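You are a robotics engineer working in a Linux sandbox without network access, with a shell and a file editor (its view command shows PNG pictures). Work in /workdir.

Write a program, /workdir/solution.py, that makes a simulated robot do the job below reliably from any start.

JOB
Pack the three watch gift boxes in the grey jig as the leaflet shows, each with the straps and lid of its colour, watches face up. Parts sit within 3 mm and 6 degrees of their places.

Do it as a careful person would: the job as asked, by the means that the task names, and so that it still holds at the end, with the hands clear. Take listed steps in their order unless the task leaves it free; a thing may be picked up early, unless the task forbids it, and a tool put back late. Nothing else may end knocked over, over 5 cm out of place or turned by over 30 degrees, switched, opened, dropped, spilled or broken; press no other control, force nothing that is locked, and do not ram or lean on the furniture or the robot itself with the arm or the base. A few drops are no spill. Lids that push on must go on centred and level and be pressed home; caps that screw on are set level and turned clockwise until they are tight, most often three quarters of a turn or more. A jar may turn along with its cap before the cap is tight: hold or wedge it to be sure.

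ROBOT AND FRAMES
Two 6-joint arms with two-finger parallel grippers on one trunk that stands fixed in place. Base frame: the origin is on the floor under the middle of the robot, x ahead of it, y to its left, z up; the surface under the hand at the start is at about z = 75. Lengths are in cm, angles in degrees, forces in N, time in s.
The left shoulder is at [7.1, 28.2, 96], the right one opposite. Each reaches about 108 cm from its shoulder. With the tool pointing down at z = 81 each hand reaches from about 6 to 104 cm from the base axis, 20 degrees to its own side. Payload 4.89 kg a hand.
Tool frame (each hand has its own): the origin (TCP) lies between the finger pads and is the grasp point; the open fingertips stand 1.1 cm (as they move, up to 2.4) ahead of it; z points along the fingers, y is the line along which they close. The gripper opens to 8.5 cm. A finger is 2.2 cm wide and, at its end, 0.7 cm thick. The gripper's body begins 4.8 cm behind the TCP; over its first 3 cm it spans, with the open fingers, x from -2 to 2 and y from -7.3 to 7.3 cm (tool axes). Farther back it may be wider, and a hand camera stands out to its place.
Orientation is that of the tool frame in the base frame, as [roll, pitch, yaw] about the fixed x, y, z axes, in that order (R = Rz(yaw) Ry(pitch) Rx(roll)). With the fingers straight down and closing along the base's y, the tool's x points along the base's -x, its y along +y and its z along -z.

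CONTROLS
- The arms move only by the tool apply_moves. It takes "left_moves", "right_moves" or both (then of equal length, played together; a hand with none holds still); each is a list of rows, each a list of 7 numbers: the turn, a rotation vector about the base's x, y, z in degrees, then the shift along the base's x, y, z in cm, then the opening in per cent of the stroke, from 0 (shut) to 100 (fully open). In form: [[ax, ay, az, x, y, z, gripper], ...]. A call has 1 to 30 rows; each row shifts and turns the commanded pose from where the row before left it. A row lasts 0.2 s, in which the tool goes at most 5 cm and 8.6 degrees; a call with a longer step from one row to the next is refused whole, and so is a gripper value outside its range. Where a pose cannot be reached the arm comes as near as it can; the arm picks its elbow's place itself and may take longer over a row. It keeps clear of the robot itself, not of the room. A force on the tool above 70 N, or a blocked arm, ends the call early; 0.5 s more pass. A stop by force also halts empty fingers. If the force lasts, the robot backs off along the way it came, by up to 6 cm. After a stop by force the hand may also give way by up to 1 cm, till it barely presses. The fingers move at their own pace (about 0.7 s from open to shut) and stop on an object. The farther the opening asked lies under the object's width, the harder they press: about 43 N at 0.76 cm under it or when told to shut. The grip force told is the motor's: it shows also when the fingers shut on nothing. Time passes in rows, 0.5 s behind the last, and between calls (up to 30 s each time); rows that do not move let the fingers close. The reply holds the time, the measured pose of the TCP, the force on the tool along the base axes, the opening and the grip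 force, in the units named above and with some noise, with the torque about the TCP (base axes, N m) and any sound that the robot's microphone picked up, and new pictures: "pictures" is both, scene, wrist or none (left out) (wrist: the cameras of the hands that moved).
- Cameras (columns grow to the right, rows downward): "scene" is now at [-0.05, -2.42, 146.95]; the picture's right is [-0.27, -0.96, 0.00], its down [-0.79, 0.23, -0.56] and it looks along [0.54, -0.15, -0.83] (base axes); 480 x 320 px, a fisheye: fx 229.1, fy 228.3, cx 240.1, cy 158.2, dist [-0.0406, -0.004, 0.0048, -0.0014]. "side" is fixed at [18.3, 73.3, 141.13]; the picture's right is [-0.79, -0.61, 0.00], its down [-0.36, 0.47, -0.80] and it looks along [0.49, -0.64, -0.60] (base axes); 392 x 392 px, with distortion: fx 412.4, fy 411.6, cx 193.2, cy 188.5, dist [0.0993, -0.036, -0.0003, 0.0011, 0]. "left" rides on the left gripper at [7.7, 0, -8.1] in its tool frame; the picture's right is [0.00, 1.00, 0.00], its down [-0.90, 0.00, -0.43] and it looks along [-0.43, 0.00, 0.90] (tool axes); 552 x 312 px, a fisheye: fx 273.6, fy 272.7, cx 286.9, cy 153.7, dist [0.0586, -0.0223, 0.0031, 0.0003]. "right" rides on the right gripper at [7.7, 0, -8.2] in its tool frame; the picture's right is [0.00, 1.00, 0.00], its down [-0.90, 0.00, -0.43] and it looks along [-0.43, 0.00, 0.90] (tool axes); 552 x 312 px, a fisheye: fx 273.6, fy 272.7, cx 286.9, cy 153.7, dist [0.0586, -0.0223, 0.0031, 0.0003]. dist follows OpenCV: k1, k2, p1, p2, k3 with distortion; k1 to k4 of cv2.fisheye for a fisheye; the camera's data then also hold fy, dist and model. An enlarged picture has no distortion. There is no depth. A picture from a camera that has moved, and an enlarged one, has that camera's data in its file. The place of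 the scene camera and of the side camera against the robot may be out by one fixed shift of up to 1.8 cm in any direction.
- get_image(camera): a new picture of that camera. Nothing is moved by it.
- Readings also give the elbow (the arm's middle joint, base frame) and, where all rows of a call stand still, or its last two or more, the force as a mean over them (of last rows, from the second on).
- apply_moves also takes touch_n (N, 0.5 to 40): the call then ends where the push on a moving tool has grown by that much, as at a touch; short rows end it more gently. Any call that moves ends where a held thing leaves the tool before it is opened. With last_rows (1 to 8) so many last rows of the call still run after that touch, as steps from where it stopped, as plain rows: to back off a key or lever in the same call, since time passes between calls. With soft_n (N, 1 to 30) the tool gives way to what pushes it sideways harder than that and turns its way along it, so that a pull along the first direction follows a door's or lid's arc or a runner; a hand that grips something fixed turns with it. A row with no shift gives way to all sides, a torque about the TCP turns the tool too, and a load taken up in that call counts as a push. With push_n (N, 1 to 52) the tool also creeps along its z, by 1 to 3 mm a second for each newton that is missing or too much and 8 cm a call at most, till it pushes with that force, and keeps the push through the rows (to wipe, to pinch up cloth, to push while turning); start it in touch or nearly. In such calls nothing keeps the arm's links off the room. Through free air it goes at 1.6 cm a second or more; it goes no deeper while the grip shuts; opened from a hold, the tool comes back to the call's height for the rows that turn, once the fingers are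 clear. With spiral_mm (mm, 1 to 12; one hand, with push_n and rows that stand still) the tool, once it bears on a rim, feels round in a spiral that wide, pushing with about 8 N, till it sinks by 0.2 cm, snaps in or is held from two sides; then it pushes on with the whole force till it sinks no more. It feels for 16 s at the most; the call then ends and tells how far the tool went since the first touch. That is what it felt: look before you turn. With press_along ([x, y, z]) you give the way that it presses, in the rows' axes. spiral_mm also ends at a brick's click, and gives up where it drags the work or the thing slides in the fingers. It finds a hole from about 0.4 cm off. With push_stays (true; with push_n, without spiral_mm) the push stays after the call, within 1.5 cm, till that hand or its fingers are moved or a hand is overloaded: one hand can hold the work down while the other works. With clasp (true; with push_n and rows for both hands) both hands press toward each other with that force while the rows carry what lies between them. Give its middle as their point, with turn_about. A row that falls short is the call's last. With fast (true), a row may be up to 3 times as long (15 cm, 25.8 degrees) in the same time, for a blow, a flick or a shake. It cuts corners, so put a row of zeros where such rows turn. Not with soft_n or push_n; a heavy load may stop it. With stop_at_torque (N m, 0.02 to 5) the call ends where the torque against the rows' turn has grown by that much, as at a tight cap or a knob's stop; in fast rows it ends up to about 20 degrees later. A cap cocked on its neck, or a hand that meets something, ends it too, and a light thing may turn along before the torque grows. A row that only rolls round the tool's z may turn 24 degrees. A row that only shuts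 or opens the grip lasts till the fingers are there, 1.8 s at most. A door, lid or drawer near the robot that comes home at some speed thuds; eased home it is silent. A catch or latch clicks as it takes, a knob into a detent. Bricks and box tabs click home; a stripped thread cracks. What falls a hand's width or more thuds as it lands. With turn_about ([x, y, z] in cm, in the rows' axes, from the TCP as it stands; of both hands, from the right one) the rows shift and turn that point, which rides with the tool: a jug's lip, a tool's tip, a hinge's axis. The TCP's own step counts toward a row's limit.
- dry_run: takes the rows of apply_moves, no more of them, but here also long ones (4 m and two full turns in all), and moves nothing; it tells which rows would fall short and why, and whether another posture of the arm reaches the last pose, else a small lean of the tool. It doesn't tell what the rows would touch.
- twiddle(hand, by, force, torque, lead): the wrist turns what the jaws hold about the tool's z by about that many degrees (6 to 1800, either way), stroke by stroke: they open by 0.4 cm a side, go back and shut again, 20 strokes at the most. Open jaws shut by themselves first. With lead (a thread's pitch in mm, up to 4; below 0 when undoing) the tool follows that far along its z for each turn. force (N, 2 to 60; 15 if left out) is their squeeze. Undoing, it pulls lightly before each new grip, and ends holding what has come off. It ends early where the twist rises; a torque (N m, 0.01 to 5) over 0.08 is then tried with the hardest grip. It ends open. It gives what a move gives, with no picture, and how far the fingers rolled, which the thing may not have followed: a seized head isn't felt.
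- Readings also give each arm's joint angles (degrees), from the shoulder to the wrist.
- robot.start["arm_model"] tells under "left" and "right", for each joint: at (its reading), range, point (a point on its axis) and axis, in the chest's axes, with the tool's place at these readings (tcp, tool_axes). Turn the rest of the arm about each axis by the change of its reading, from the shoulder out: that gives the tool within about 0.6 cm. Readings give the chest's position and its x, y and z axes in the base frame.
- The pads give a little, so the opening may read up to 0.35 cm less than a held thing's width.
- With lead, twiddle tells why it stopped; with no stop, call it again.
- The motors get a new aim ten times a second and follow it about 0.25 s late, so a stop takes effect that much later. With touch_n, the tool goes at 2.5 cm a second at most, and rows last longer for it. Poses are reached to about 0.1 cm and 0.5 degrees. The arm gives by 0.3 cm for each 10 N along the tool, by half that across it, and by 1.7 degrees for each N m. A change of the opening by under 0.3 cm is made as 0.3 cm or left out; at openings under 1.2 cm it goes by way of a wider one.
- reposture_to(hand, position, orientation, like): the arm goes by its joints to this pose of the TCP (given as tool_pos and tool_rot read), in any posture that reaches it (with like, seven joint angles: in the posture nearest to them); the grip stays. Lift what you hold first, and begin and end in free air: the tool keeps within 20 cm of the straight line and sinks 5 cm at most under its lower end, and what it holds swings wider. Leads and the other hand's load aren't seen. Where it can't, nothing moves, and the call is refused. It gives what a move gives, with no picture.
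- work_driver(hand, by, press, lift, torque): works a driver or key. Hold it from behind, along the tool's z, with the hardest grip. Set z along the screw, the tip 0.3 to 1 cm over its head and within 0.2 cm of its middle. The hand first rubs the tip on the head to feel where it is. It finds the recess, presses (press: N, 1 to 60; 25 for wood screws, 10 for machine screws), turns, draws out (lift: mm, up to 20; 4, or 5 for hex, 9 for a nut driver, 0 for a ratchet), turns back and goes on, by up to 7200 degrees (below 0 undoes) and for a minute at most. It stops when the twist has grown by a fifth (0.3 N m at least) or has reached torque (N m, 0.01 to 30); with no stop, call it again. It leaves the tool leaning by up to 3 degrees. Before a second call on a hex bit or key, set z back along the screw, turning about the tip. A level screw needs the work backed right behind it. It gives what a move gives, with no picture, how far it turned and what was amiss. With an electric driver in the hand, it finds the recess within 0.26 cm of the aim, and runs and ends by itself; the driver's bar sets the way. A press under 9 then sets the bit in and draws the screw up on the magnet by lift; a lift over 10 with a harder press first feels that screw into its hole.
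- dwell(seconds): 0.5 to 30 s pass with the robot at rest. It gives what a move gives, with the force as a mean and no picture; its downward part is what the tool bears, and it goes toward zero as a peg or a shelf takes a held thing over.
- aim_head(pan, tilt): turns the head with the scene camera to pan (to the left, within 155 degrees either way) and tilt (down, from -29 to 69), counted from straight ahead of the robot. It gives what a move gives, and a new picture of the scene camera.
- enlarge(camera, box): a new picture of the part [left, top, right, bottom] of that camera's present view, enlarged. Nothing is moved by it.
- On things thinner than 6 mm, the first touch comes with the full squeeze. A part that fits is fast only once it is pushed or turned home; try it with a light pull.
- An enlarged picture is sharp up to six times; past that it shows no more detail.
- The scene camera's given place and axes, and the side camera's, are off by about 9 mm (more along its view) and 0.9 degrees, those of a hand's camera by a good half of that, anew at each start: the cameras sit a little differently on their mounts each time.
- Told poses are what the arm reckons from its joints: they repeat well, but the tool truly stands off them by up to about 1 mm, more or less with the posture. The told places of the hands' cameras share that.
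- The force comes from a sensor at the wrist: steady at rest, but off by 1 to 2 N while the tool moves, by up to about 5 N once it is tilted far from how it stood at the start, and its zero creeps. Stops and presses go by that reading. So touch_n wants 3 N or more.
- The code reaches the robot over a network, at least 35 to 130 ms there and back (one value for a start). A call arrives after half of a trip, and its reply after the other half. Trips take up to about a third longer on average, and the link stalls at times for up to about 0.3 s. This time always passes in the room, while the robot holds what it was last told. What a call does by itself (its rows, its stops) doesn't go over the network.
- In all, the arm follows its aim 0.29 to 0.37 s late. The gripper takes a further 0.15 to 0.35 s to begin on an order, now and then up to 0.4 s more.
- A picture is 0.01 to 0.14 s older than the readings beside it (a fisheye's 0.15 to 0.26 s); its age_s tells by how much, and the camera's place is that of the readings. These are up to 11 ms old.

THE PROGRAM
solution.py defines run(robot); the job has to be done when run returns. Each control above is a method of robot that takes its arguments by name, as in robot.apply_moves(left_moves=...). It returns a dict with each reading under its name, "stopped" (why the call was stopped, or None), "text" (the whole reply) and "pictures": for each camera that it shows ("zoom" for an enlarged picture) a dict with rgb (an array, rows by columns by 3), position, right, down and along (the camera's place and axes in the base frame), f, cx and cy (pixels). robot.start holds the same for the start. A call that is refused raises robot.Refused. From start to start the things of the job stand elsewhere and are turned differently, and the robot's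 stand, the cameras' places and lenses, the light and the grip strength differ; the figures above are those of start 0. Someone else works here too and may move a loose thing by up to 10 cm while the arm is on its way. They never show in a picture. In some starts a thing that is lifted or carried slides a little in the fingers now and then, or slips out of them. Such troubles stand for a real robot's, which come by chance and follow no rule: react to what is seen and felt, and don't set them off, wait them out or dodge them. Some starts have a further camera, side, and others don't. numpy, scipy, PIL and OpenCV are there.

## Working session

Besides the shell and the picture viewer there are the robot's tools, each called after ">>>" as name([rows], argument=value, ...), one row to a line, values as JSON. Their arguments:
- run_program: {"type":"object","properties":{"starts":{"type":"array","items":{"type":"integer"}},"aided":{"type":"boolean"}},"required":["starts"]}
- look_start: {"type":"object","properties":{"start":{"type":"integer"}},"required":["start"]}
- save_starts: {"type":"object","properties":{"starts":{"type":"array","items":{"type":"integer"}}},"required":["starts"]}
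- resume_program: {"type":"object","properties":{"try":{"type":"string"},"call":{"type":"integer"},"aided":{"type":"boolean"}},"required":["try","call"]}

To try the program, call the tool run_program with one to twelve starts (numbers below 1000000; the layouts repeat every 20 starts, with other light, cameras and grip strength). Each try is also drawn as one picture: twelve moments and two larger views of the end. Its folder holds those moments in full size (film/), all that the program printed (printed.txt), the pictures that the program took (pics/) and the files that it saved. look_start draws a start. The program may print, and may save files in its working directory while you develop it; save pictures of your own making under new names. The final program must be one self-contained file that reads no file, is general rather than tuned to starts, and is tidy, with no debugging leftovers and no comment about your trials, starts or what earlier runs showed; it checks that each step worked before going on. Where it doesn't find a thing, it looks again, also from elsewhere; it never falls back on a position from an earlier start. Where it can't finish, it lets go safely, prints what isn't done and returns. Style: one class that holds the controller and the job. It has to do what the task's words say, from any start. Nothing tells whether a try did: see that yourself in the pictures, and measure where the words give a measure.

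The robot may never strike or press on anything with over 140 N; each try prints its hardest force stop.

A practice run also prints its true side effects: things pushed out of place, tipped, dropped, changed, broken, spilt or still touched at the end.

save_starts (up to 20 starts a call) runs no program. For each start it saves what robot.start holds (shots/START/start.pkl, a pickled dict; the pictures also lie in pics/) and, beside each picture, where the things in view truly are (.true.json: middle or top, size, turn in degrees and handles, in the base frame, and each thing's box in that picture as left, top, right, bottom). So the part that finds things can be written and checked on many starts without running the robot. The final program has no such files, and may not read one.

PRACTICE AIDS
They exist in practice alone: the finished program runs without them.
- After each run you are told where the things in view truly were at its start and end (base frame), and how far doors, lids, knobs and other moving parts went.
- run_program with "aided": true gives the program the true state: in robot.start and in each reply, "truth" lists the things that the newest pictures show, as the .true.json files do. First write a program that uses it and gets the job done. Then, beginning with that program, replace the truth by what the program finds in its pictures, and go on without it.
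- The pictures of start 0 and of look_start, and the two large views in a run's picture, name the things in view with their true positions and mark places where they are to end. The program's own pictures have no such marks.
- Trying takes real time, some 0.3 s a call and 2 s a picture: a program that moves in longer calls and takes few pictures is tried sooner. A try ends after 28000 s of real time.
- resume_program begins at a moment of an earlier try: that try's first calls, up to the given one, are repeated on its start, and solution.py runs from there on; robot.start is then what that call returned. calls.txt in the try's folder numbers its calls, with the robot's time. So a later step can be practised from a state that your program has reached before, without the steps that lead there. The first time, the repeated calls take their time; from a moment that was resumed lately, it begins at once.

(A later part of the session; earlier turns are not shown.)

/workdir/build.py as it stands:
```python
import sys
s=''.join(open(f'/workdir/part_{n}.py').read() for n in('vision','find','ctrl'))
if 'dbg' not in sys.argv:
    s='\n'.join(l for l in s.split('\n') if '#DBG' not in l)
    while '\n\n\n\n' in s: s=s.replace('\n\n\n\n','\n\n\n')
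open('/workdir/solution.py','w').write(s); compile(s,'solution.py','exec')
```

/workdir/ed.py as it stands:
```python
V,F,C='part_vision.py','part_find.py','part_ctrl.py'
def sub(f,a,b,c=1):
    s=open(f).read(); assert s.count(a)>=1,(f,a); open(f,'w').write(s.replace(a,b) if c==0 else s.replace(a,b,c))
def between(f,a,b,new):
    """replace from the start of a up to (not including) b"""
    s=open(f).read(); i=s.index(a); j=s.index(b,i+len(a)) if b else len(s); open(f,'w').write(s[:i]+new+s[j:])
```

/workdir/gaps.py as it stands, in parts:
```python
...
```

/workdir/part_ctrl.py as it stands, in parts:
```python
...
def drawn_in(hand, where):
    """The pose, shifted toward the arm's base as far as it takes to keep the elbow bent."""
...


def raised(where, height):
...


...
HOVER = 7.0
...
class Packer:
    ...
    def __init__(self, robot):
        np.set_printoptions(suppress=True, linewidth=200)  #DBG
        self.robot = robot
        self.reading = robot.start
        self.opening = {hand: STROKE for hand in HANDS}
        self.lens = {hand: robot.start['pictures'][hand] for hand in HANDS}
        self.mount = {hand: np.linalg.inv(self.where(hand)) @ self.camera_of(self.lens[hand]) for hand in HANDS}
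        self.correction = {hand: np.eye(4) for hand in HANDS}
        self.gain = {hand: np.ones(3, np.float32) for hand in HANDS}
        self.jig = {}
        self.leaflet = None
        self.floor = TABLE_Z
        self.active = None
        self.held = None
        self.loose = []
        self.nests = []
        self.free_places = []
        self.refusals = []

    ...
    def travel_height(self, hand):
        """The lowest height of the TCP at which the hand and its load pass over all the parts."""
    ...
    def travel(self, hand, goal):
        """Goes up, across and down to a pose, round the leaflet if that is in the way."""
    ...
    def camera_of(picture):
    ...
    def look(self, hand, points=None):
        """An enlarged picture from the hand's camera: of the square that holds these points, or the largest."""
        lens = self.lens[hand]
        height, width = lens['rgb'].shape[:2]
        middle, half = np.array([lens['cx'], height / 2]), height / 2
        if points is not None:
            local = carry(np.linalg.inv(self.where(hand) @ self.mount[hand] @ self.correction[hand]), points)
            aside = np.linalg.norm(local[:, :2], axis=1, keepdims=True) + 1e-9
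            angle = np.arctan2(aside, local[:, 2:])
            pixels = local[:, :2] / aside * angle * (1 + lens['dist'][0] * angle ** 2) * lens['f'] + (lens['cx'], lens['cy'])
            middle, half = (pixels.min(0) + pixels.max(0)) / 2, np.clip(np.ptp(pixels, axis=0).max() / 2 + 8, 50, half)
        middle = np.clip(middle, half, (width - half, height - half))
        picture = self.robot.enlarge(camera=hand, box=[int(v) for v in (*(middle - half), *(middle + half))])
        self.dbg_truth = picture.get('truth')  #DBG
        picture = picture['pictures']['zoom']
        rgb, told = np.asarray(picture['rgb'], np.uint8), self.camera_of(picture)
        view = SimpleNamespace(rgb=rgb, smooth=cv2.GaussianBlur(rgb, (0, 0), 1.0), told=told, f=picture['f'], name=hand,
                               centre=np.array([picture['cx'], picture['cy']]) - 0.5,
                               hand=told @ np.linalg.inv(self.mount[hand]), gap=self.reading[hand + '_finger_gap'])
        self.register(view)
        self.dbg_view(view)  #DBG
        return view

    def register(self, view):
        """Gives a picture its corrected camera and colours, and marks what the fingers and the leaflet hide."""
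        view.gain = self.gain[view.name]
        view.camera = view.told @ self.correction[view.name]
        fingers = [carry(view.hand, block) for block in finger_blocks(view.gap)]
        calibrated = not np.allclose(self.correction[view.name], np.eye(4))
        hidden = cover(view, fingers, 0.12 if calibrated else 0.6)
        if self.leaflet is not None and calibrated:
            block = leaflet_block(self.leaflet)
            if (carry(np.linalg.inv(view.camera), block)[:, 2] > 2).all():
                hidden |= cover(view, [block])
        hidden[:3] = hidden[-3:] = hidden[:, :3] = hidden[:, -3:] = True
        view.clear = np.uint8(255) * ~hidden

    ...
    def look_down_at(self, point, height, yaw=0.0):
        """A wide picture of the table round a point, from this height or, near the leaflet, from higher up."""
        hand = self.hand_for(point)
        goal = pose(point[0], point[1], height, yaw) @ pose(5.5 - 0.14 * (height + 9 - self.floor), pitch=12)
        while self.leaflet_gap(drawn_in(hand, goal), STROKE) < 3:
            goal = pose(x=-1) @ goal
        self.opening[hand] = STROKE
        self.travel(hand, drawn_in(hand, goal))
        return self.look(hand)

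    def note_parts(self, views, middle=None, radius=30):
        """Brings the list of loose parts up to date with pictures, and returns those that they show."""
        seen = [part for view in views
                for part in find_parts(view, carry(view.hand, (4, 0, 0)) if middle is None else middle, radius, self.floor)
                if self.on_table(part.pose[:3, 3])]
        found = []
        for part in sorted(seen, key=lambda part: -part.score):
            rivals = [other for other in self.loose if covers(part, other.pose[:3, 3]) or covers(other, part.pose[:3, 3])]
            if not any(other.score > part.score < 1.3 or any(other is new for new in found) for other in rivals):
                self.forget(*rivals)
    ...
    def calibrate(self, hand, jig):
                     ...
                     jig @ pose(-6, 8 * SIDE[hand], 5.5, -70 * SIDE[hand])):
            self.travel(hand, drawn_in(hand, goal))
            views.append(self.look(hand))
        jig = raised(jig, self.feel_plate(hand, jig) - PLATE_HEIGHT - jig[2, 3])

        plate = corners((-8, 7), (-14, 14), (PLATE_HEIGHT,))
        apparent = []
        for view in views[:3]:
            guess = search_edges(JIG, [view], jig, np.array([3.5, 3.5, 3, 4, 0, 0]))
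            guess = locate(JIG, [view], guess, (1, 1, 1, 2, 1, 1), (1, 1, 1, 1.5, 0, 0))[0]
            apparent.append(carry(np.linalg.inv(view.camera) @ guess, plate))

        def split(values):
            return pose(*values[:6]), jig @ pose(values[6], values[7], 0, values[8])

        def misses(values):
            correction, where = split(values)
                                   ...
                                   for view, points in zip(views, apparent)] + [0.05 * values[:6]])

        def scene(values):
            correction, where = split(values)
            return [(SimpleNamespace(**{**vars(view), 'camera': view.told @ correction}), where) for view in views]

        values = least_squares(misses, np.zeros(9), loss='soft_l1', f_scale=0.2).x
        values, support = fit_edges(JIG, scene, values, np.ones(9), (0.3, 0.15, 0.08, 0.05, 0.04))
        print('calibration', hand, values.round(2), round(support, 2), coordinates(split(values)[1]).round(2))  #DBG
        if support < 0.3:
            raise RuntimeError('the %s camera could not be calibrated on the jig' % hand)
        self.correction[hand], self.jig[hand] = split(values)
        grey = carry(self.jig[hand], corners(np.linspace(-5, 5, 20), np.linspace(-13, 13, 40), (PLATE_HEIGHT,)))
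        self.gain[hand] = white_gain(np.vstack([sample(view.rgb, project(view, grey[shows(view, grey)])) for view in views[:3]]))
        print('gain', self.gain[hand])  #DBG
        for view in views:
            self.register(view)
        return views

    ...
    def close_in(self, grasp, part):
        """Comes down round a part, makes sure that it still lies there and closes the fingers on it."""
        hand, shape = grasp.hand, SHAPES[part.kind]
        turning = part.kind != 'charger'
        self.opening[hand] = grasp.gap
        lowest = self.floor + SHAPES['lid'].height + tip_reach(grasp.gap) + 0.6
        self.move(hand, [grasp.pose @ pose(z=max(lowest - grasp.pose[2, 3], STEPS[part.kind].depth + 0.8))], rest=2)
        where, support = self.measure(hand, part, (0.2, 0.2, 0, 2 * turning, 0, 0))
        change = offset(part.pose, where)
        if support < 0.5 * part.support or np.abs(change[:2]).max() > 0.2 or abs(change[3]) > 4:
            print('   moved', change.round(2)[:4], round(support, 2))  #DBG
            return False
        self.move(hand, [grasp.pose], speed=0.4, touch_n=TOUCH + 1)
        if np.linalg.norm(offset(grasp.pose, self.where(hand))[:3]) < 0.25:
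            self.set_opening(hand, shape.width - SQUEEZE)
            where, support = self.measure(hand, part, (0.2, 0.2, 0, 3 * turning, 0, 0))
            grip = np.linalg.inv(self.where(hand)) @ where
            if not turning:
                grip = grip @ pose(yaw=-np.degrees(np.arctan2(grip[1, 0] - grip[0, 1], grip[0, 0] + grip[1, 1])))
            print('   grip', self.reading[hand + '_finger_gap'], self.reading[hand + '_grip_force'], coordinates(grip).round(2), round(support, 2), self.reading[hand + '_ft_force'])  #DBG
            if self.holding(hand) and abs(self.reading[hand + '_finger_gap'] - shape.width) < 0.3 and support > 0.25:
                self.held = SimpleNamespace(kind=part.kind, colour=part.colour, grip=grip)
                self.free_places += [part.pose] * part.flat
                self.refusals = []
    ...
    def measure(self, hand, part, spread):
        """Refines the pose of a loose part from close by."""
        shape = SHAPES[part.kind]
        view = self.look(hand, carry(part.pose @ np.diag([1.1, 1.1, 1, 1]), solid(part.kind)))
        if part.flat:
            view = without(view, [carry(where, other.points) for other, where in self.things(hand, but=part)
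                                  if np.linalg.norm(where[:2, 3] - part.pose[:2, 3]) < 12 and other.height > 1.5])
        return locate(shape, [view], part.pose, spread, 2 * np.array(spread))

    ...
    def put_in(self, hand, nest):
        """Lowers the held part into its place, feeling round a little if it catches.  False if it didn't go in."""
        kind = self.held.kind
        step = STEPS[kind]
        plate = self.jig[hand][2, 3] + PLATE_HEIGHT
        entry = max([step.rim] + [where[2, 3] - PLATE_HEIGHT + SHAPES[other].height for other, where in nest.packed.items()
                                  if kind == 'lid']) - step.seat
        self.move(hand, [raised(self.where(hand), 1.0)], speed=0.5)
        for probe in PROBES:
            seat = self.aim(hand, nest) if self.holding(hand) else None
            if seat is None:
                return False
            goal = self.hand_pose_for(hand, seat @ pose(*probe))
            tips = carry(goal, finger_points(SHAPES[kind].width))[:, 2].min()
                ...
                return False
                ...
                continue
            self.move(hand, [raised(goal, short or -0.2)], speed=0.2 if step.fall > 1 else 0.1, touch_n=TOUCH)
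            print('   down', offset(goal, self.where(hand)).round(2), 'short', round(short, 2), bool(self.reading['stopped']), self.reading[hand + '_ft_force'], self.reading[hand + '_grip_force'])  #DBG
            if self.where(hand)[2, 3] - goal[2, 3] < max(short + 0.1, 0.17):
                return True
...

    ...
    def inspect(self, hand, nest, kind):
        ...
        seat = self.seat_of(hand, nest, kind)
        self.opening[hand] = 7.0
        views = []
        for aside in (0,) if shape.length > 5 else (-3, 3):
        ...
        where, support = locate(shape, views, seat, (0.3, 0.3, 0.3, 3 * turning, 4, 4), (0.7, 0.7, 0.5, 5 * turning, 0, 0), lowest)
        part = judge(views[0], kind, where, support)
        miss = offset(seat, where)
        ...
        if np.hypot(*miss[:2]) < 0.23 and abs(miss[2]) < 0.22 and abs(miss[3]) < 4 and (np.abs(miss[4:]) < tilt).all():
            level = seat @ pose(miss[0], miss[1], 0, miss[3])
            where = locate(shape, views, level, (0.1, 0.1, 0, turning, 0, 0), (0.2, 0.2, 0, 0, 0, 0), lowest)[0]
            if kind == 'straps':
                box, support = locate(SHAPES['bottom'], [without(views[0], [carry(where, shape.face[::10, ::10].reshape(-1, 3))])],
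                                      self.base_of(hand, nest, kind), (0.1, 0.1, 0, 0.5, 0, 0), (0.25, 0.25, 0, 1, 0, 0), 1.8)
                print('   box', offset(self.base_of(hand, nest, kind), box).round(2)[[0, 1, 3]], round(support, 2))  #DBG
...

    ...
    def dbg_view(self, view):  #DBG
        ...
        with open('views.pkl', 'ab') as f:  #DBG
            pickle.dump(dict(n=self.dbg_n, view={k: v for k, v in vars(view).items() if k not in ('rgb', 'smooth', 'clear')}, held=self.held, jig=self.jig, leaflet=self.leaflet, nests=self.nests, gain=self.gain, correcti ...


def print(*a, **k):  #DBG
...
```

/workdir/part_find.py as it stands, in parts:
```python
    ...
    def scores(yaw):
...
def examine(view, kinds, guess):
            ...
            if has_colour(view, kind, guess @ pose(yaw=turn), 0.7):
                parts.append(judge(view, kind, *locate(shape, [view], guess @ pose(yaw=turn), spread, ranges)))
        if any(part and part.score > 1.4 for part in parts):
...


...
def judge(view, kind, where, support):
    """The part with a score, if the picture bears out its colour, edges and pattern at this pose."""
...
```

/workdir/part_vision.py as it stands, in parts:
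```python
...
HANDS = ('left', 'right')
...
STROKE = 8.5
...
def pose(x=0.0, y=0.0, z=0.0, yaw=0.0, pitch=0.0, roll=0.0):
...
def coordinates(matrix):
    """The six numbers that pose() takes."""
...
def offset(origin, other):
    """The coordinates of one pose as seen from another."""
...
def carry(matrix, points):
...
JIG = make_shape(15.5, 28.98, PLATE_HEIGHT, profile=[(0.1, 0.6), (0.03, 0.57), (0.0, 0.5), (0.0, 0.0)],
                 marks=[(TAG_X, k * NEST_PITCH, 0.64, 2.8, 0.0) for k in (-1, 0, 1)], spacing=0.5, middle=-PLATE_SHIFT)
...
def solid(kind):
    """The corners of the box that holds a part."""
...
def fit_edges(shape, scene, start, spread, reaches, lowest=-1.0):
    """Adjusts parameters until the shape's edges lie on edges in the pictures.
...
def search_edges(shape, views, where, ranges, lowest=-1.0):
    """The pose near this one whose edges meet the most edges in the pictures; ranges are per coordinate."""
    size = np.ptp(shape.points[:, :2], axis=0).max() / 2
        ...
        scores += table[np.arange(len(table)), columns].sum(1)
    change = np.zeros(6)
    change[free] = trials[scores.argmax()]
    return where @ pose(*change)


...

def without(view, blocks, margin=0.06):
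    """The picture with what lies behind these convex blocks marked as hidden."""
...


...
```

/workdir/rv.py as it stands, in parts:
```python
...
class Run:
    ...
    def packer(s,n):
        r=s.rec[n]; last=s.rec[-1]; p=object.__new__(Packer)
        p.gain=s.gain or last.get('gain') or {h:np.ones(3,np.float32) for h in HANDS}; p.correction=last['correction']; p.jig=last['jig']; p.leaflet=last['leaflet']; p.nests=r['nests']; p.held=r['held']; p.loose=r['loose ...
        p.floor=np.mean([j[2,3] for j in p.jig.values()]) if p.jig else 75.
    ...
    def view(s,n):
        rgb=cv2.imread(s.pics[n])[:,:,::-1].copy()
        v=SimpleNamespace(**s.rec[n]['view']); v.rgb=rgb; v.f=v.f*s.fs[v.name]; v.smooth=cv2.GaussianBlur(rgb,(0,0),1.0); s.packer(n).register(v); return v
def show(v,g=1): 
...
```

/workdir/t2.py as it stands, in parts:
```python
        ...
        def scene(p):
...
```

```bash
cd /workdir && cat > e1.py <<'E'
from ed import *
sub(V,'"""The pose near this one whose edges meet the most edges in the pictures; ranges are per coordinate."""','"""The poses near this one whose edges meet the most edges in the pictures, best first; ranges are per coordinate."""')
between(V,"    change = np.zeros(6)\n    change[free]","def without(",'''    tops = np.flatnonzero(scores == maximum_filter(scores.reshape([len(axis) for axis in axes]), 3).ravel())
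    return [where @ pose(*trials[k] @ np.eye(6)[free]) for k in tops[np.argsort(-scores[tops])[:5]]]


def locate(shape, views, where, spread, ranges=None, lowest=-1.0, tries=4):
    """Refines a pose from pictures, after a search if ranges are given.  Returns it and the share of its edges found."""
    def fit(start, reach):
        change, support = fit_edges(shape, lambda c: [(view, start @ pose(*c)) for view in views], np.zeros(6), spread,
                                    (reach, reach / 2, 0.025), lowest)
        return start @ pose(*change), support

    fits = [fit(where, 0.04)] if ranges is None or tries > 1 else []
    if ranges is not None:
        starts = search_edges(shape, views, where, np.array(ranges, float), lowest)
        fits += [fit(start, max(max(ranges[:3]) / 8, 0.06)) for start in starts[:tries]]
    return max(fits, key=lambda fit: fit[1])


''')
sub(F,"guess @ pose(yaw=turn), spread, ranges)))","guess @ pose(yaw=turn), spread, ranges, tries=1)))")
sub(C,"np.array([3.5, 3.5, 3, 4, 0, 0]))","np.array([3.5, 3.5, 3, 4, 0, 0]))[0]")
between(C,"        rgb, told = np.asarray","        self.register(view)\n        self.dbg_view",'''        rgb = np.asarray(picture['rgb'], np.uint8)
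        where = self.camera_of(picture) @ np.linalg.inv(self.mount[hand])
        where[:3, 3] = self.reading[hand + '_tool_pos']
        view = SimpleNamespace(rgb=rgb, smooth=cv2.GaussianBlur(rgb, (0, 0), 1.0), name=hand, hand=where,
                               told=where @ self.mount[hand], told_f=picture['f'], gap=self.reading[hand + '_finger_gap'],
                               centre=np.array([picture['cx'], picture['cy']]) - 0.25)
''')
sub(C,"        view.gain = self.gain[view.name]\n","        view.gain, view.f = self.gain[view.name], view.told_f * self.focus[view.name]\n")
sub(C,"        self.jig = {}\n","        self.focus = {hand: 1.0 for hand in HANDS}\n        self.jig = {}\n")
between(C,"        def scene(values):\n            correction","        print('calibration'",'''        def scene(values):
            correction, where = split(values)
            return [(SimpleNamespace(**{**vars(view), 'camera': view.told @ correction, 'f': view.f * values[9]}), where)
                    for view in views]

        values = least_squares(misses, np.zeros(9), loss='soft_l1', f_scale=0.2).x
        values, support = fit_edges(JIG, scene, np.r_[values, 1], np.r_[np.ones(9), 0.001], (0.3, 0.15, 0.08, 0.05, 0.04))
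''')
sub(C,"values.round(2), round(support, 2), coordinates(split","values.round(3), round(support, 2), coordinates(split")
sub(C,"        self.correction[hand], self.jig[hand] = split(values)\n","        (self.correction[hand], self.jig[hand]), self.focus[hand] = split(values), values[9]\n")
sub(C,"gain=self.gain, correction","gain=self.gain, focus=self.focus, correction")
sub(C,"            where, support = self.measure(hand, part, (0.2, 0.2, 0, 3 * turning, 0, 0))","            where, support = self.measure(hand, part, (0.15, 0.2, 0.08, 3 * turning, 0, 0))")
sub(C,"        where, support = self.measure(hand, part, (0.2, 0.2, 0, 2 * turning, 0, 0))","        where, support = self.measure(hand, part, (0.2, 0.2, 0.05, 2 * turning, 0, 0))")
sub(C,"return locate(shape, [view], part.pose, spread, 2 * np.array(spread))","return locate(shape, [view], part.pose, spread, np.array(spread) * (2, 2, 0, 2, 0, 0))")
sub(C,"raised(goal, short or -0.2)]","raised(goal, short or -0.25)]")
sub(C,"< max(short + 0.1, 0.17):","< max(short + 0.1, 0.22):")
between(C,"        self.opening[hand] = 7.0\n        views = []","        part = judge(views[0]",'''        self.opening[hand] = STROKE
        views = []
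        for shift in ((3, 0),) if shape.length > 5 else ((0, -3), (0, 3)):
            height = max(shape.height + HOVER, self.travel_height(hand) - seat[2, 3])
            self.travel(hand, drawn_in(hand, seat @ pose(*shift, height)))
            views.append(self.look(hand, carry(seat @ np.diag([1.25, 1.5, 1, 1]), solid(kind))))
        turning, lowest = kind != 'charger', np.clip(step.rim - step.seat, 0.1, shape.height - 0.1)
        level, level_support = locate(shape, views, seat, (0.1, 0.1, 0.1, turning, 0.5, 0.5), (0.2, 0.2, 0, 2 * turning, 0, 0), lowest)
        where, support = locate(shape, views, seat, (0.3, 0.3, 0.3, 3 * turning, 4, 4), (0.7, 0.7, 0.6, 5 * turning, 0, 0), lowest)
        print('   level', offset(seat, level).round(2), round(level_support, 2), 'free', offset(seat, where).round(2), round(support, 2))  #DBG
        if support < level_support + 0.03:
            where, support = level, level_support
''')
between(C,"            level = seat @ pose(miss[0]","            if kind == 'straps':","            where = seat @ pose(miss[0], miss[1], 0, miss[3])\n")
sub(C,"(0.25, 0.25, 0, 1, 0, 0), 1.8)","(0.25, 0.25, 0, 1, 0, 0), 1.7)")
sub('rv.py',"v.f=v.f*s.fs[v.name];","v.told_f=getattr(v,'told_f',v.f);")
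sub('rv.py',"p.correction=last","p.focus={h:s.fs[h]*last.get('focus',dict(left=1,right=1))[h] for h in HANDS}; p.correction=last")
E
python3 e1.py; python3 build.py dbg; python3 -u t5.py; FS=.5 python3 t3.py; cat tour.py | head -40
```

```text
014_start3 32 0 true [ 0.06 -0.02 -0.04  0.01 -0.19 -0.13] 0.72 found [-0.21  0.03  0.18  0.    0.24 -0.08] 0.7
014_start109 46 2 true [ 0.01 -0.01  0.    0.11 -0.17  0.1 ] 0.72 found [-0.05 -0.01  0.15 -0.18  0.71 -1.38] 0.73
014_start3 43 2 true [-0.02 -0.03 -0.08  0.12  0.65 -0.9 ] 0.71 found [-0.07 -0.02  0.04 -0.19  1.6  -1.68] 0.7
014_start3 48 2 true [-0.05 -0.05  0.11  0.13  1.12 -1.81] 0.62 found [-0.05 -0.05  0.11  0.13  1.12 -1.82] 0.63
014_start3 48 2 true [-0.05 -0.05  0.11  0.13  1.12 -1.81] 0.62 found [-0.05 -0.05  0.11  0.12  1.15 -1.85] 0.63
014_start3 53 2 true [-0.01 -0.02  0.01 -0.14  0.39 -1.68] 0.65 found [-0.01 -0.02  0.01 -0.14  0.38 -1.69] 0.65
014_start3 53 2 true [-0.01 -0.02  0.01 -0.14  0.39 -1.68] 0.65 found [-0.01 -0.02  0.01 -0.14  0.38 -1.7 ] 0.65
014_start3 91 2 true [-0.01 -0.03  0.16  0.03  0.15 -0.56] 0.68 found [-0.6  -0.1  -0.05  0.06 -0.23 -1.5 ] 0.54
014_start3 96 2 true [-0.07 -0.07  0.08 -0.45  1.17 -1.84] 0.67 found [-0.07 -0.07  0.08 -0.45  1.18 -1.76] 0.71
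014_start3 96 2 true [-0.07 -0.07  0.08 -0.45  1.17 -1.84] 0.67 found [ 0.44 -0.08 -0.04 -0.15 -0.1  -0.63] 0.69
014_start5 25 0 true [ 0.01  0.01 -0.06 -0.1   0.15 -0.2 ] 0.64 found [-0.05  0.06 -0.07 -0.12  0.    2.  ] 0.63
{'left': np.float64(1.002730001737723), 'right': np.float64(1.0009790954785405)}
{'left': np.float64(1.0040327935977498), 'right': np.float64(1.002540281761513)}
{'left': np.float64(1.0026008843429954), 'right': np.float64(1.0049593474611411)}
bottom 0 6 sup 0.72 med [ 0.02 -0.02 -0.03  0.05 -0.09 -0.1 ] sd [0.02 0.03 0.03 0.3  0.21 0.42] max [0.06 0.06 0.11 0.62 0.64 0.99]
bottom 1 7 sup 0.76 med [-0.01 -0.04  0.03 -0.03  0.2  -0.04] sd [0.03 0.03 0.02 0.22 0.18 0.09] max [0.04 0.05 0.05 0.52 0.3  0.18]
bottom 2 7 sup 0.77 med [-0.03 -0.02 -0.02 -0.09  0.34 -0.04] sd [0.04 0.02 0.04 0.19 0.34 0.09] max [0.08 0.05 0.08 0.41 0.61 0.16]
straps 0 3 sup 0.90 med [ 0.04  0.01 -0.07  0.02 -0.41  0.18] sd [0.04 0.04 0.01 0.26 0.07 0.06] max [0.06 0.07 0.09 0.52 0.45 0.24]
straps 1 3 sup 0.92 med [-0.01 -0.02 -0.02 -0.1  -0.05  0.06] sd [0.06 0.03 0.   0.3  0.1  0.05] max [0.1  0.04 0.02 0.39 0.13 0.15]
straps 2 3 sup 0.93 med [ 0.01 -0.02 -0.03 -0.06  0.09  0.09] sd [0.06 0.03 0.01 0.3  0.14 0.08] max [0.1  0.04 0.04 0.39 0.26 0.19]
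inlay 0 3 sup 0.85 med [-0.03  0.01 -0.02  0.16 -0.09  0.07] sd [0.03 0.03 0.01 0.25 0.06 0.13] max [0.06 0.04 0.04 0.33 0.16 0.18]
inlay 1 3 sup 0.91 med [-0.01 -0.01  0.02  0.02  0.25 -0.07] sd [0.02 0.01 0.01 0.27 0.04 0.07] max [0.06 0.03 0.05 0.36 0.29 0.19]
inlay 2 3 sup 0.88 med [-0.01 -0.    0.03 -0.01  0.36 -0.08] sd [0.02 0.01 0.01 0.28 0.08 0.04] max [0.06 0.01 0.05 0.36 0.43 0.12]
watch 0 15 sup 0.83 med [-0.05 -0.01  0.04  0.06 -0.82 -0.24] sd [0.04 0.03 0.02 0.33 0.41 0.19] max [0.12 0.08 0.08 0.79 1.04 0.75]
watch 1 15 sup 0.72 med [-0.03 -0.03  0.06 -0.01 -0.91 -0.36] sd [0.03 0.05 0.01 0.28 0.48 0.53] max [0.1  0.09 0.08 0.72 1.04 1.  ]
watch 2 16 sup 0.73 med [ 0.02 -0.04 -0.08  0.1  -0.5  -0.15] sd [0.03 0.05 0.03 0.3  0.07 0.41] max [0.07 0.09 0.11 0.46 0.64 0.92]
from rv import *
from gaps import truth
import re,ast,time
def hovers(R):
    out=[]
    for m in re.finditer(r'\[v(\d+)\] HOVER (\w+) (\[.*?\])',open(R.dir+'/log.txt').read()):
        n,kind,(x,y,z,yaw)=int(m[1]),m[2],ast.literal_eval(m[3])
        t=min(truth(R.start),key=lambda t:np.hypot(t['centre'][0]-x,t['centre'][1]-y))
        known=np.hypot(t['centre'][0]-x,t['centre'][1]-y)<1
        col=[c for c in COLOURS if c in t['name']] if known else ['blue']*(kind=='lid')
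        out.append((n,kind,col[0] if col else None,pose(x,y,z,yaw)))
    return out
def one(name):
    R=Run(name); rows=[]
    for n,kind,col,T in hovers(R):
        v=R.view(n); p=R.packer(n); t0=time.time()
        f=[q for q in find_parts(v,T[:2,3],10,p.floor) if np.linalg.norm(q.pose[:2,3]-T[:2,3])<2]
        if not f or (f[0].kind,f[0].colour)!=(kind,col): print(name,n,kind,col,'MISS',[(q.kind,q.colour,round(q.score,2)) for q in f]); continue
        q=f[0]; w,s=locate(SHAPES[kind],[v],q.pose,(.2,.2,.3,kind!='charger',0,0))
        o=offset(T,w); o[3]=0 if kind=='charger' else wrap(o[3]*(2 if kind in('lid','bottom') else 1))
        if abs(o[3])>4 or np.hypot(*o[:2])>.45: print(name,n,kind,col,'OFF',o[:4])
        rows.append((kind,col,w[2,3]-p.jig[v.name][2,3],q.support,q.match,time.time()-t0))
    return rows
if __name__=='__main__':
    from multiprocessing import Pool
    cv2.setNumThreads(1)
    with Pool(2) as P: rows=sum(P.map(one,[d[5:] for d in sorted(glob.glob('runs/'+(sys.argv[1:] or ['013'])[0]+'*'))]),[])
    for k in sorted({r[:2] for r in rows},key=str):
        a=np.array([r[2:] for r in rows if r[:2]==k]); print(k,len(a),'z %.2f+-%.2f'%(np.median(a[:,0]),a[:,0].std()),'support min %.2f med %.2f'%(a[:,1].min(),np.median(a[:,1])),'match min %.2f med %.2f'%(a[:,2].min(),np.median(a[:,2])),'%.1fs'%a[:,3].mean())
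```

```bash
cd /workdir && export OMP_NUM_THREADS=1; time python3 -u tour.py 013; time python3 -u tfind2.py 013 | cut -c1-200
```

```text
013_start107 38 charger None MISS []
('bottom', 'black') 6 z -0.11+-0.04 support min 0.51 med 0.69 match min 0.68 med 0.70 0.3s
('bottom', 'blue') 6 z -0.08+-0.02 support min 0.71 med 0.73 match min 0.70 med 0.70 0.3s
('bottom', 'pink') 6 z -0.05+-0.03 support min 0.52 med 0.71 match min 0.67 med 0.69 0.3s
('charger', None) 17 z -0.01+-0.02 support min 0.64 med 0.90 match min 0.64 med 0.94 0.2s
('inlay', None) 18 z -0.04+-0.02 support min 0.79 med 0.90 match min 0.87 med 0.94 0.3s
('lid', 'black') 6 z -0.07+-0.04 support min 0.57 med 0.69 match min 0.86 med 0.90 0.2s
('lid', 'blue') 6 z -0.06+-0.02 support min 0.92 med 0.96 match min 0.93 med 0.94 0.2s
('lid', 'pink') 6 z -0.04+-0.02 support min 0.96 med 0.98 match min 0.91 med 0.93 0.2s
('straps', 'black') 6 z -0.11+-0.01 support min 0.90 med 0.92 match min 0.93 med 0.93 0.3s
('straps', 'blue') 6 z -0.08+-0.02 support min 0.90 med 0.95 match min 0.92 med 0.93 0.3s
('straps', 'pink') 6 z -0.09+-0.01 support min 0.89 med 0.92 match min 0.93 med 0.93 0.3s
('watch', None) 18 z -0.03+-0.04 support min 0.49 med 0.73 match min 0.92 med 0.95 0.3s
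013_start106 1.5s/view missed [] hits 42 weakest [1.32, 1.44, 1.49]
   (11, 'charger', None, 49.0, -22.1, 0.61, 0.61, '')
   (12, 'charger', None, 48.9, -22.1, 0.61, 0.63, '')
013_start104 1.6s/view missed [] hits 44 weakest [1.36, 1.48, 1.49]
013_start107 1.5s/view missed [] hits 38 weakest [1.38, 1.48, 1.48]
   (5, 'bottom', 'pink', 44.3, 32.5, 0.52, 0.7, 'pink box bottom')
   (7, 'charger', None, 55.4, -33.5, 0.6, 0.6, '')
   (8, 'charger', None, 55.6, -33.5, 0.52, 0.52, '')
   (11, 'charger', None, 55.5, -33.3, 0.56, 0.56, '')
013_start108 1.5s/view missed [] hits 49 weakest [1.36, 1.42, 1.53]
   (1, 'bottom', 'black', 74.7, 38.9, 0.64, 0.7, 'black box bottom')
   (6, 'bottom', 'blue', 73.5, 24.8, 0.51, 0.7, '')
   (6, 'bottom', 'pink', 72.6, 12.7, 0.47, 0.7, 'pink box lid')
013_start110 1.5s/view missed [] hits 35 weakest [1.33, 1.46, 1.49]
013_start112 1.5s/view missed [] hits 47 weakest [1.43, 1.46, 1.51]
   (12, 'charger', None, 45.4, -12.3, 0.57, 0.57, '')
real	0m15.544s
user	0m29.541s
sys	0m0.386s

real	1m0.537s
user	1m54.518s
sys	0m3.936s
```

>>> run_program(starts=[109,3,5,110], aided=true)

```text
start 109: the program ran to its end; ended at 648 s after 377 calls; force stops 0; side effects: none; picture: runs/016_start109/film.png
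truly, at the start (base frame, cm): black box bottom middle [51.5, 43.3, 75.9], turned -59.0 degrees; black strap pack middle [52.6, -34.1, 75.5], turned 130.0 degrees; brown box inlay middle [75.0, -11.2, 76.0], turned 88.0 degrees; finished smartwatch middle [53.5, 21.0, 75.6], turned -9.0 degrees; round white charger middle [43.3, 14.4, 75.5], turned -103.0 degrees; black box lid middle [80.2, 44.4, 76.2], turned 29.0 degrees; pink box bottom middle [49.0, 61.8, 75.9], turned 142.0 degrees; pink strap pack middle [49.4, -5.1, 75.5], turned -9.0 degrees; brown box inlay middle [75.4, -21.1, 76.0], turned -83.0 degrees; finished smartwatch middle [49.1, 8.1, 75.6], turned -149.0 degrees; round white charger middle [56.5, 0.3, 75.5], turned 168.0 degrees; pink box lid middle [78.3, 26.5, 76.2], turned -2.0 degrees; blue box bottom middle [52.7, 31.5, 75.9], turned -101.0 degrees; blue strap pack middle [48.1, -22.7, 75.5], turned -113.0 degrees; brown box inlay middle [74.6, -31.9, 76.0], turned -43.0 degrees; finished smartwatch middle [59.7, -14.7, 75.6], turned 118.0 degrees
truly, at the end (base frame, cm): black box bottom middle [67.4, 19.5, 76.5], turned -90.0 degrees; black strap pack middle [67.4, 19.5, 76.3], turned -90.0 degrees; brown box inlay middle [67.6, 10.0, 77.8], turned -90.0 degrees; finished smartwatch middle [70.1, 10.0, 78.9], turned -90.0 degrees; round white charger middle [64.5, 19.5, 78.9], turned -103.0 degrees; black box lid middle [67.4, 19.5, 78.7], turned 90.0 degrees; pink box bottom middle [67.6, 10.0, 76.5], turned 90.0 degrees; pink strap pack middle [67.5, 10.0, 76.3], turned -90.0 degrees; brown box inlay middle [67.4, 19.5, 77.8], turned -90.0 degrees; finished smartwatch middle [69.9, 19.5, 78.9], turned -90.0 degrees; round white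 charger middle [64.6, 10.0, 78.9], turned 168.0 degrees; pink box lid middle [67.6, 10.0, 78.7], turned -89.0 degrees; blue box bottom middle [67.5, 0.5, 76.5], turned -90.0 degrees; blue strap pack middle [67.4, 0.6, 76.3], turned -89.0 degrees; brown box inlay middle [67.6, 0.5, 77.8], turned -90.0 degrees; finished smartwatch middle [70.0, 0.5, 78.9], turned -90.0 degrees
All three boxes are packed.

start 3: the program ran to its end; ended at 617 s after 388 calls; force stops 0; side effects: none; picture: runs/016_start3/film.png
truly, at the start (base frame, cm): black box bottom middle [61.4, 31.1, 75.9], turned -91.0 degrees; black strap pack middle [60.6, -43.0, 75.5], turned -77.0 degrees; brown box inlay middle [80.0, -21.3, 76.0], turned -69.0 degrees; finished smartwatch middle [61.0, -17.1, 75.6], turned -146.0 degrees; round white charger middle [57.0, 11.8, 75.5], turned 137.0 degrees; black box lid middle [88.8, 44.3, 76.2], turned -84.0 degrees; pink box bottom middle [68.3, 49.5, 75.9], turned 52.0 degrees; pink strap pack middle [62.3, -23.9, 75.5], turned -91.0 degrees; brown box inlay middle [87.2, -33.9, 76.0], turned 114.0 degrees; finished smartwatch middle [58.9, -5.6, 75.6], turned -8.0 degrees; round white charger middle [88.7, -12.3, 75.5], turned 38.0 degrees; pink box lid middle [78.3, 21.2, 76.2], turned -88.0 degrees; blue box bottom middle [65.3, 18.8, 75.9], turned 8.0 degrees; blue strap pack middle [63.6, -33.2, 75.5], turned -105.0 degrees; brown box inlay middle [81.8, -46.4, 76.0], turned -41.0 degrees; finished smartwatch middle [61.7, 3.6, 75.6], turned -91.0 degrees
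truly, at the end (base frame, cm): black box bottom middle [77.5, 9.6, 76.5], turned -90.0 degrees; black strap pack middle [77.4, 9.6, 76.3], turned -90.0 degrees; brown box inlay middle [77.4, 0.0, 77.8], turned -90.0 degrees; finished smartwatch middle [79.9, 9.5, 78.9], turned -90.0 degrees; round white charger middle [74.5, 9.6, 78.9], turned 137.0 degrees; black box lid middle [77.4, 9.6, 78.7], turned -90.0 degrees; pink box bottom middle [77.5, 0.0, 76.5], turned 90.0 degrees; pink strap pack middle [77.5, -0.1, 76.3], turned -90.0 degrees; brown box inlay middle [77.4, -9.4, 77.8], turned -90.0 degrees; finished smartwatch middle [79.8, 0.0, 78.9], turned -90.0 degrees; round white charger middle [74.4, 0.0, 78.9], turned 36.0 degrees; pink box lid middle [77.4, 0.0, 78.7], turned -90.0 degrees; blue box bottom middle [77.4, -9.4, 76.5], turned 90.0 degrees; blue strap pack middle [77.4, -9.4, 76.3], turned -90.0 degrees; brown box inlay middle [77.5, 9.6, 77.8], turned -90.0 degrees; finished smartwatch middle [79.8, -9.5, 78.9], turned -90.0 degrees
All three boxes are packed.

start 5: the program ran to its end; ended at 895 s after 537 calls; force stops 0; side effects: none; picture: runs/016_start5/film.png
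truly, at the start (base frame, cm): black box bottom middle [59.7, 25.0, 75.9], turned -73.0 degrees; black strap pack middle [63.0, -53.0, 75.5], turned 109.0 degrees; brown box inlay middle [94.8, -33.4, 76.0], turned -78.0 degrees; finished smartwatch middle [58.8, -7.4, 75.6], turned 139.0 degrees; round white charger middle [61.1, 0.4, 75.5], turned 50.0 degrees; black box lid middle [81.7, 36.9, 76.2], turned 138.0 degrees; pink box bottom middle [60.0, 44.4, 75.9], turned -1.0 degrees; pink strap pack middle [73.2, -27.9, 75.5], turned 73.0 degrees; brown box inlay middle [73.6, -47.2, 76.0], turned 174.0 degrees; finished smartwatch middle [61.1, -26.0, 75.6], turned 71.0 degrees; round white charger middle [91.0, -1.2, 75.5], turned -172.0 degrees; pink box lid middle [79.5, 17.5, 76.2], turned -90.0 degrees; blue box bottom middle [59.9, 12.5, 75.9], turned -113.0 degrees; blue strap pack middle [61.1, -41.5, 75.5], turned 66.0 degrees; brown box inlay middle [90.1, -46.3, 76.0], turned -129.0 degrees; finished smartwatch middle [62.3, -15.5, 75.6], turned -103.0 degrees
truly, at the end (base frame, cm): black box bottom middle [77.4, 4.6, 76.5], turned -90.0 degrees; black strap pack middle [77.5, 4.4, 76.3], turned -90.0 degrees; brown box inlay middle [77.5, -14.5, 77.8], turned -90.0 degrees; finished smartwatch middle [79.9, -5.0, 78.9], turned -90.0 degrees; round white charger middle [74.5, -5.0, 78.9], turned 51.0 degrees; black box lid middle [77.4, 4.5, 78.7], turned 90.0 degrees; pink box bottom middle [77.5, -4.9, 76.5], turned -90.0 degrees; pink strap pack middle [77.7, -4.9, 76.3], turned -90.0 degrees; brown box inlay middle [77.4, 4.6, 77.8], turned -90.0 degrees; finished smartwatch middle [79.8, 4.6, 78.9], turned -90.0 degrees; round white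 charger middle [74.6, -14.5, 78.9], turned 174.0 degrees; pink box lid middle [77.5, -4.9, 78.7], turned -90.0 degrees; blue box bottom middle [77.6, -14.5, 76.5], turned -90.0 degrees; blue strap pack middle [77.5, -14.6, 76.3], turned -90.0 degrees; brown box inlay middle [77.5, -5.0, 77.8], turned -90.0 degrees; finished smartwatch middle [79.9, -14.5, 78.9], turned -90.0 degrees
All three boxes are packed.

start 110: the program ran to its end; ended at 714 s after 439 calls; force stops 0; side effects: none; picture: runs/016_start110/film.png
truly, at the start (base frame, cm): black box bottom middle [36.3, 41.9, 75.9], turned 20.0 degrees; black strap pack middle [51.9, -48.3, 75.5], turned -52.0 degrees; brown box inlay middle [68.9, -17.4, 76.0], turned -78.0 degrees; finished smartwatch middle [44.8, 15.2, 75.6], turned 11.0 degrees; round white charger middle [36.7, 10.1, 75.5], turned -23.0 degrees; black box lid middle [62.9, 53.3, 76.2], turned 136.0 degrees; pink box bottom middle [43.8, 55.6, 75.9], turned -104.0 degrees; pink strap pack middle [39.7, -14.3, 75.5], turned 20.0 degrees; brown box inlay middle [54.5, -24.0, 76.0], turned 112.0 degrees; finished smartwatch middle [39.1, 0.0, 75.6], turned -152.0 degrees; round white charger middle [32.2, 0.1, 75.5], turned -116.0 degrees; pink box lid middle [55.8, 26.3, 76.2], turned 86.0 degrees; blue box bottom middle [38.4, 26.8, 75.9], turned 155.0 degrees; blue strap pack middle [39.3, -32.8, 75.5], turned 113.0 degrees; brown box inlay middle [71.1, -42.6, 76.0], turned 18.0 degrees; finished smartwatch middle [46.1, -3.6, 75.6], turned -75.0 degrees
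truly, at the end (base frame, cm): black box bottom middle [57.4, 14.5, 76.5], turned 90.0 degrees; black strap pack middle [57.3, 14.6, 76.3], turned -90.0 degrees; brown box inlay middle [57.4, 14.6, 77.8], turned -90.0 degrees; finished smartwatch middle [59.9, -4.6, 78.9], turned -90.0 degrees; round white charger middle [54.5, 14.5, 78.9], turned -23.0 degrees; black box lid middle [57.4, 14.6, 78.7], turned 90.0 degrees; pink box bottom middle [57.5, 4.9, 76.5], turned -90.0 degrees; pink strap pack middle [57.4, 4.9, 76.3], turned -90.0 degrees; brown box inlay middle [57.5, 4.9, 77.8], turned -90.0 degrees; finished smartwatch middle [60.0, 4.8, 78.9], turned -90.0 degrees; round white charger middle [54.5, 4.8, 78.9], turned -116.0 degrees; pink box lid middle [57.5, 4.9, 78.7], turned 90.0 degrees; blue box bottom middle [57.5, -4.5, 76.5], turned 90.0 degrees; blue strap pack middle [57.5, -4.4, 76.3], turned -90.0 degrees; brown box inlay middle [57.5, -4.5, 77.8], turned -90.0 degrees; finished smartwatch middle [59.9, 14.6, 78.9], turned -90.0 degrees
All three boxes are packed.
```

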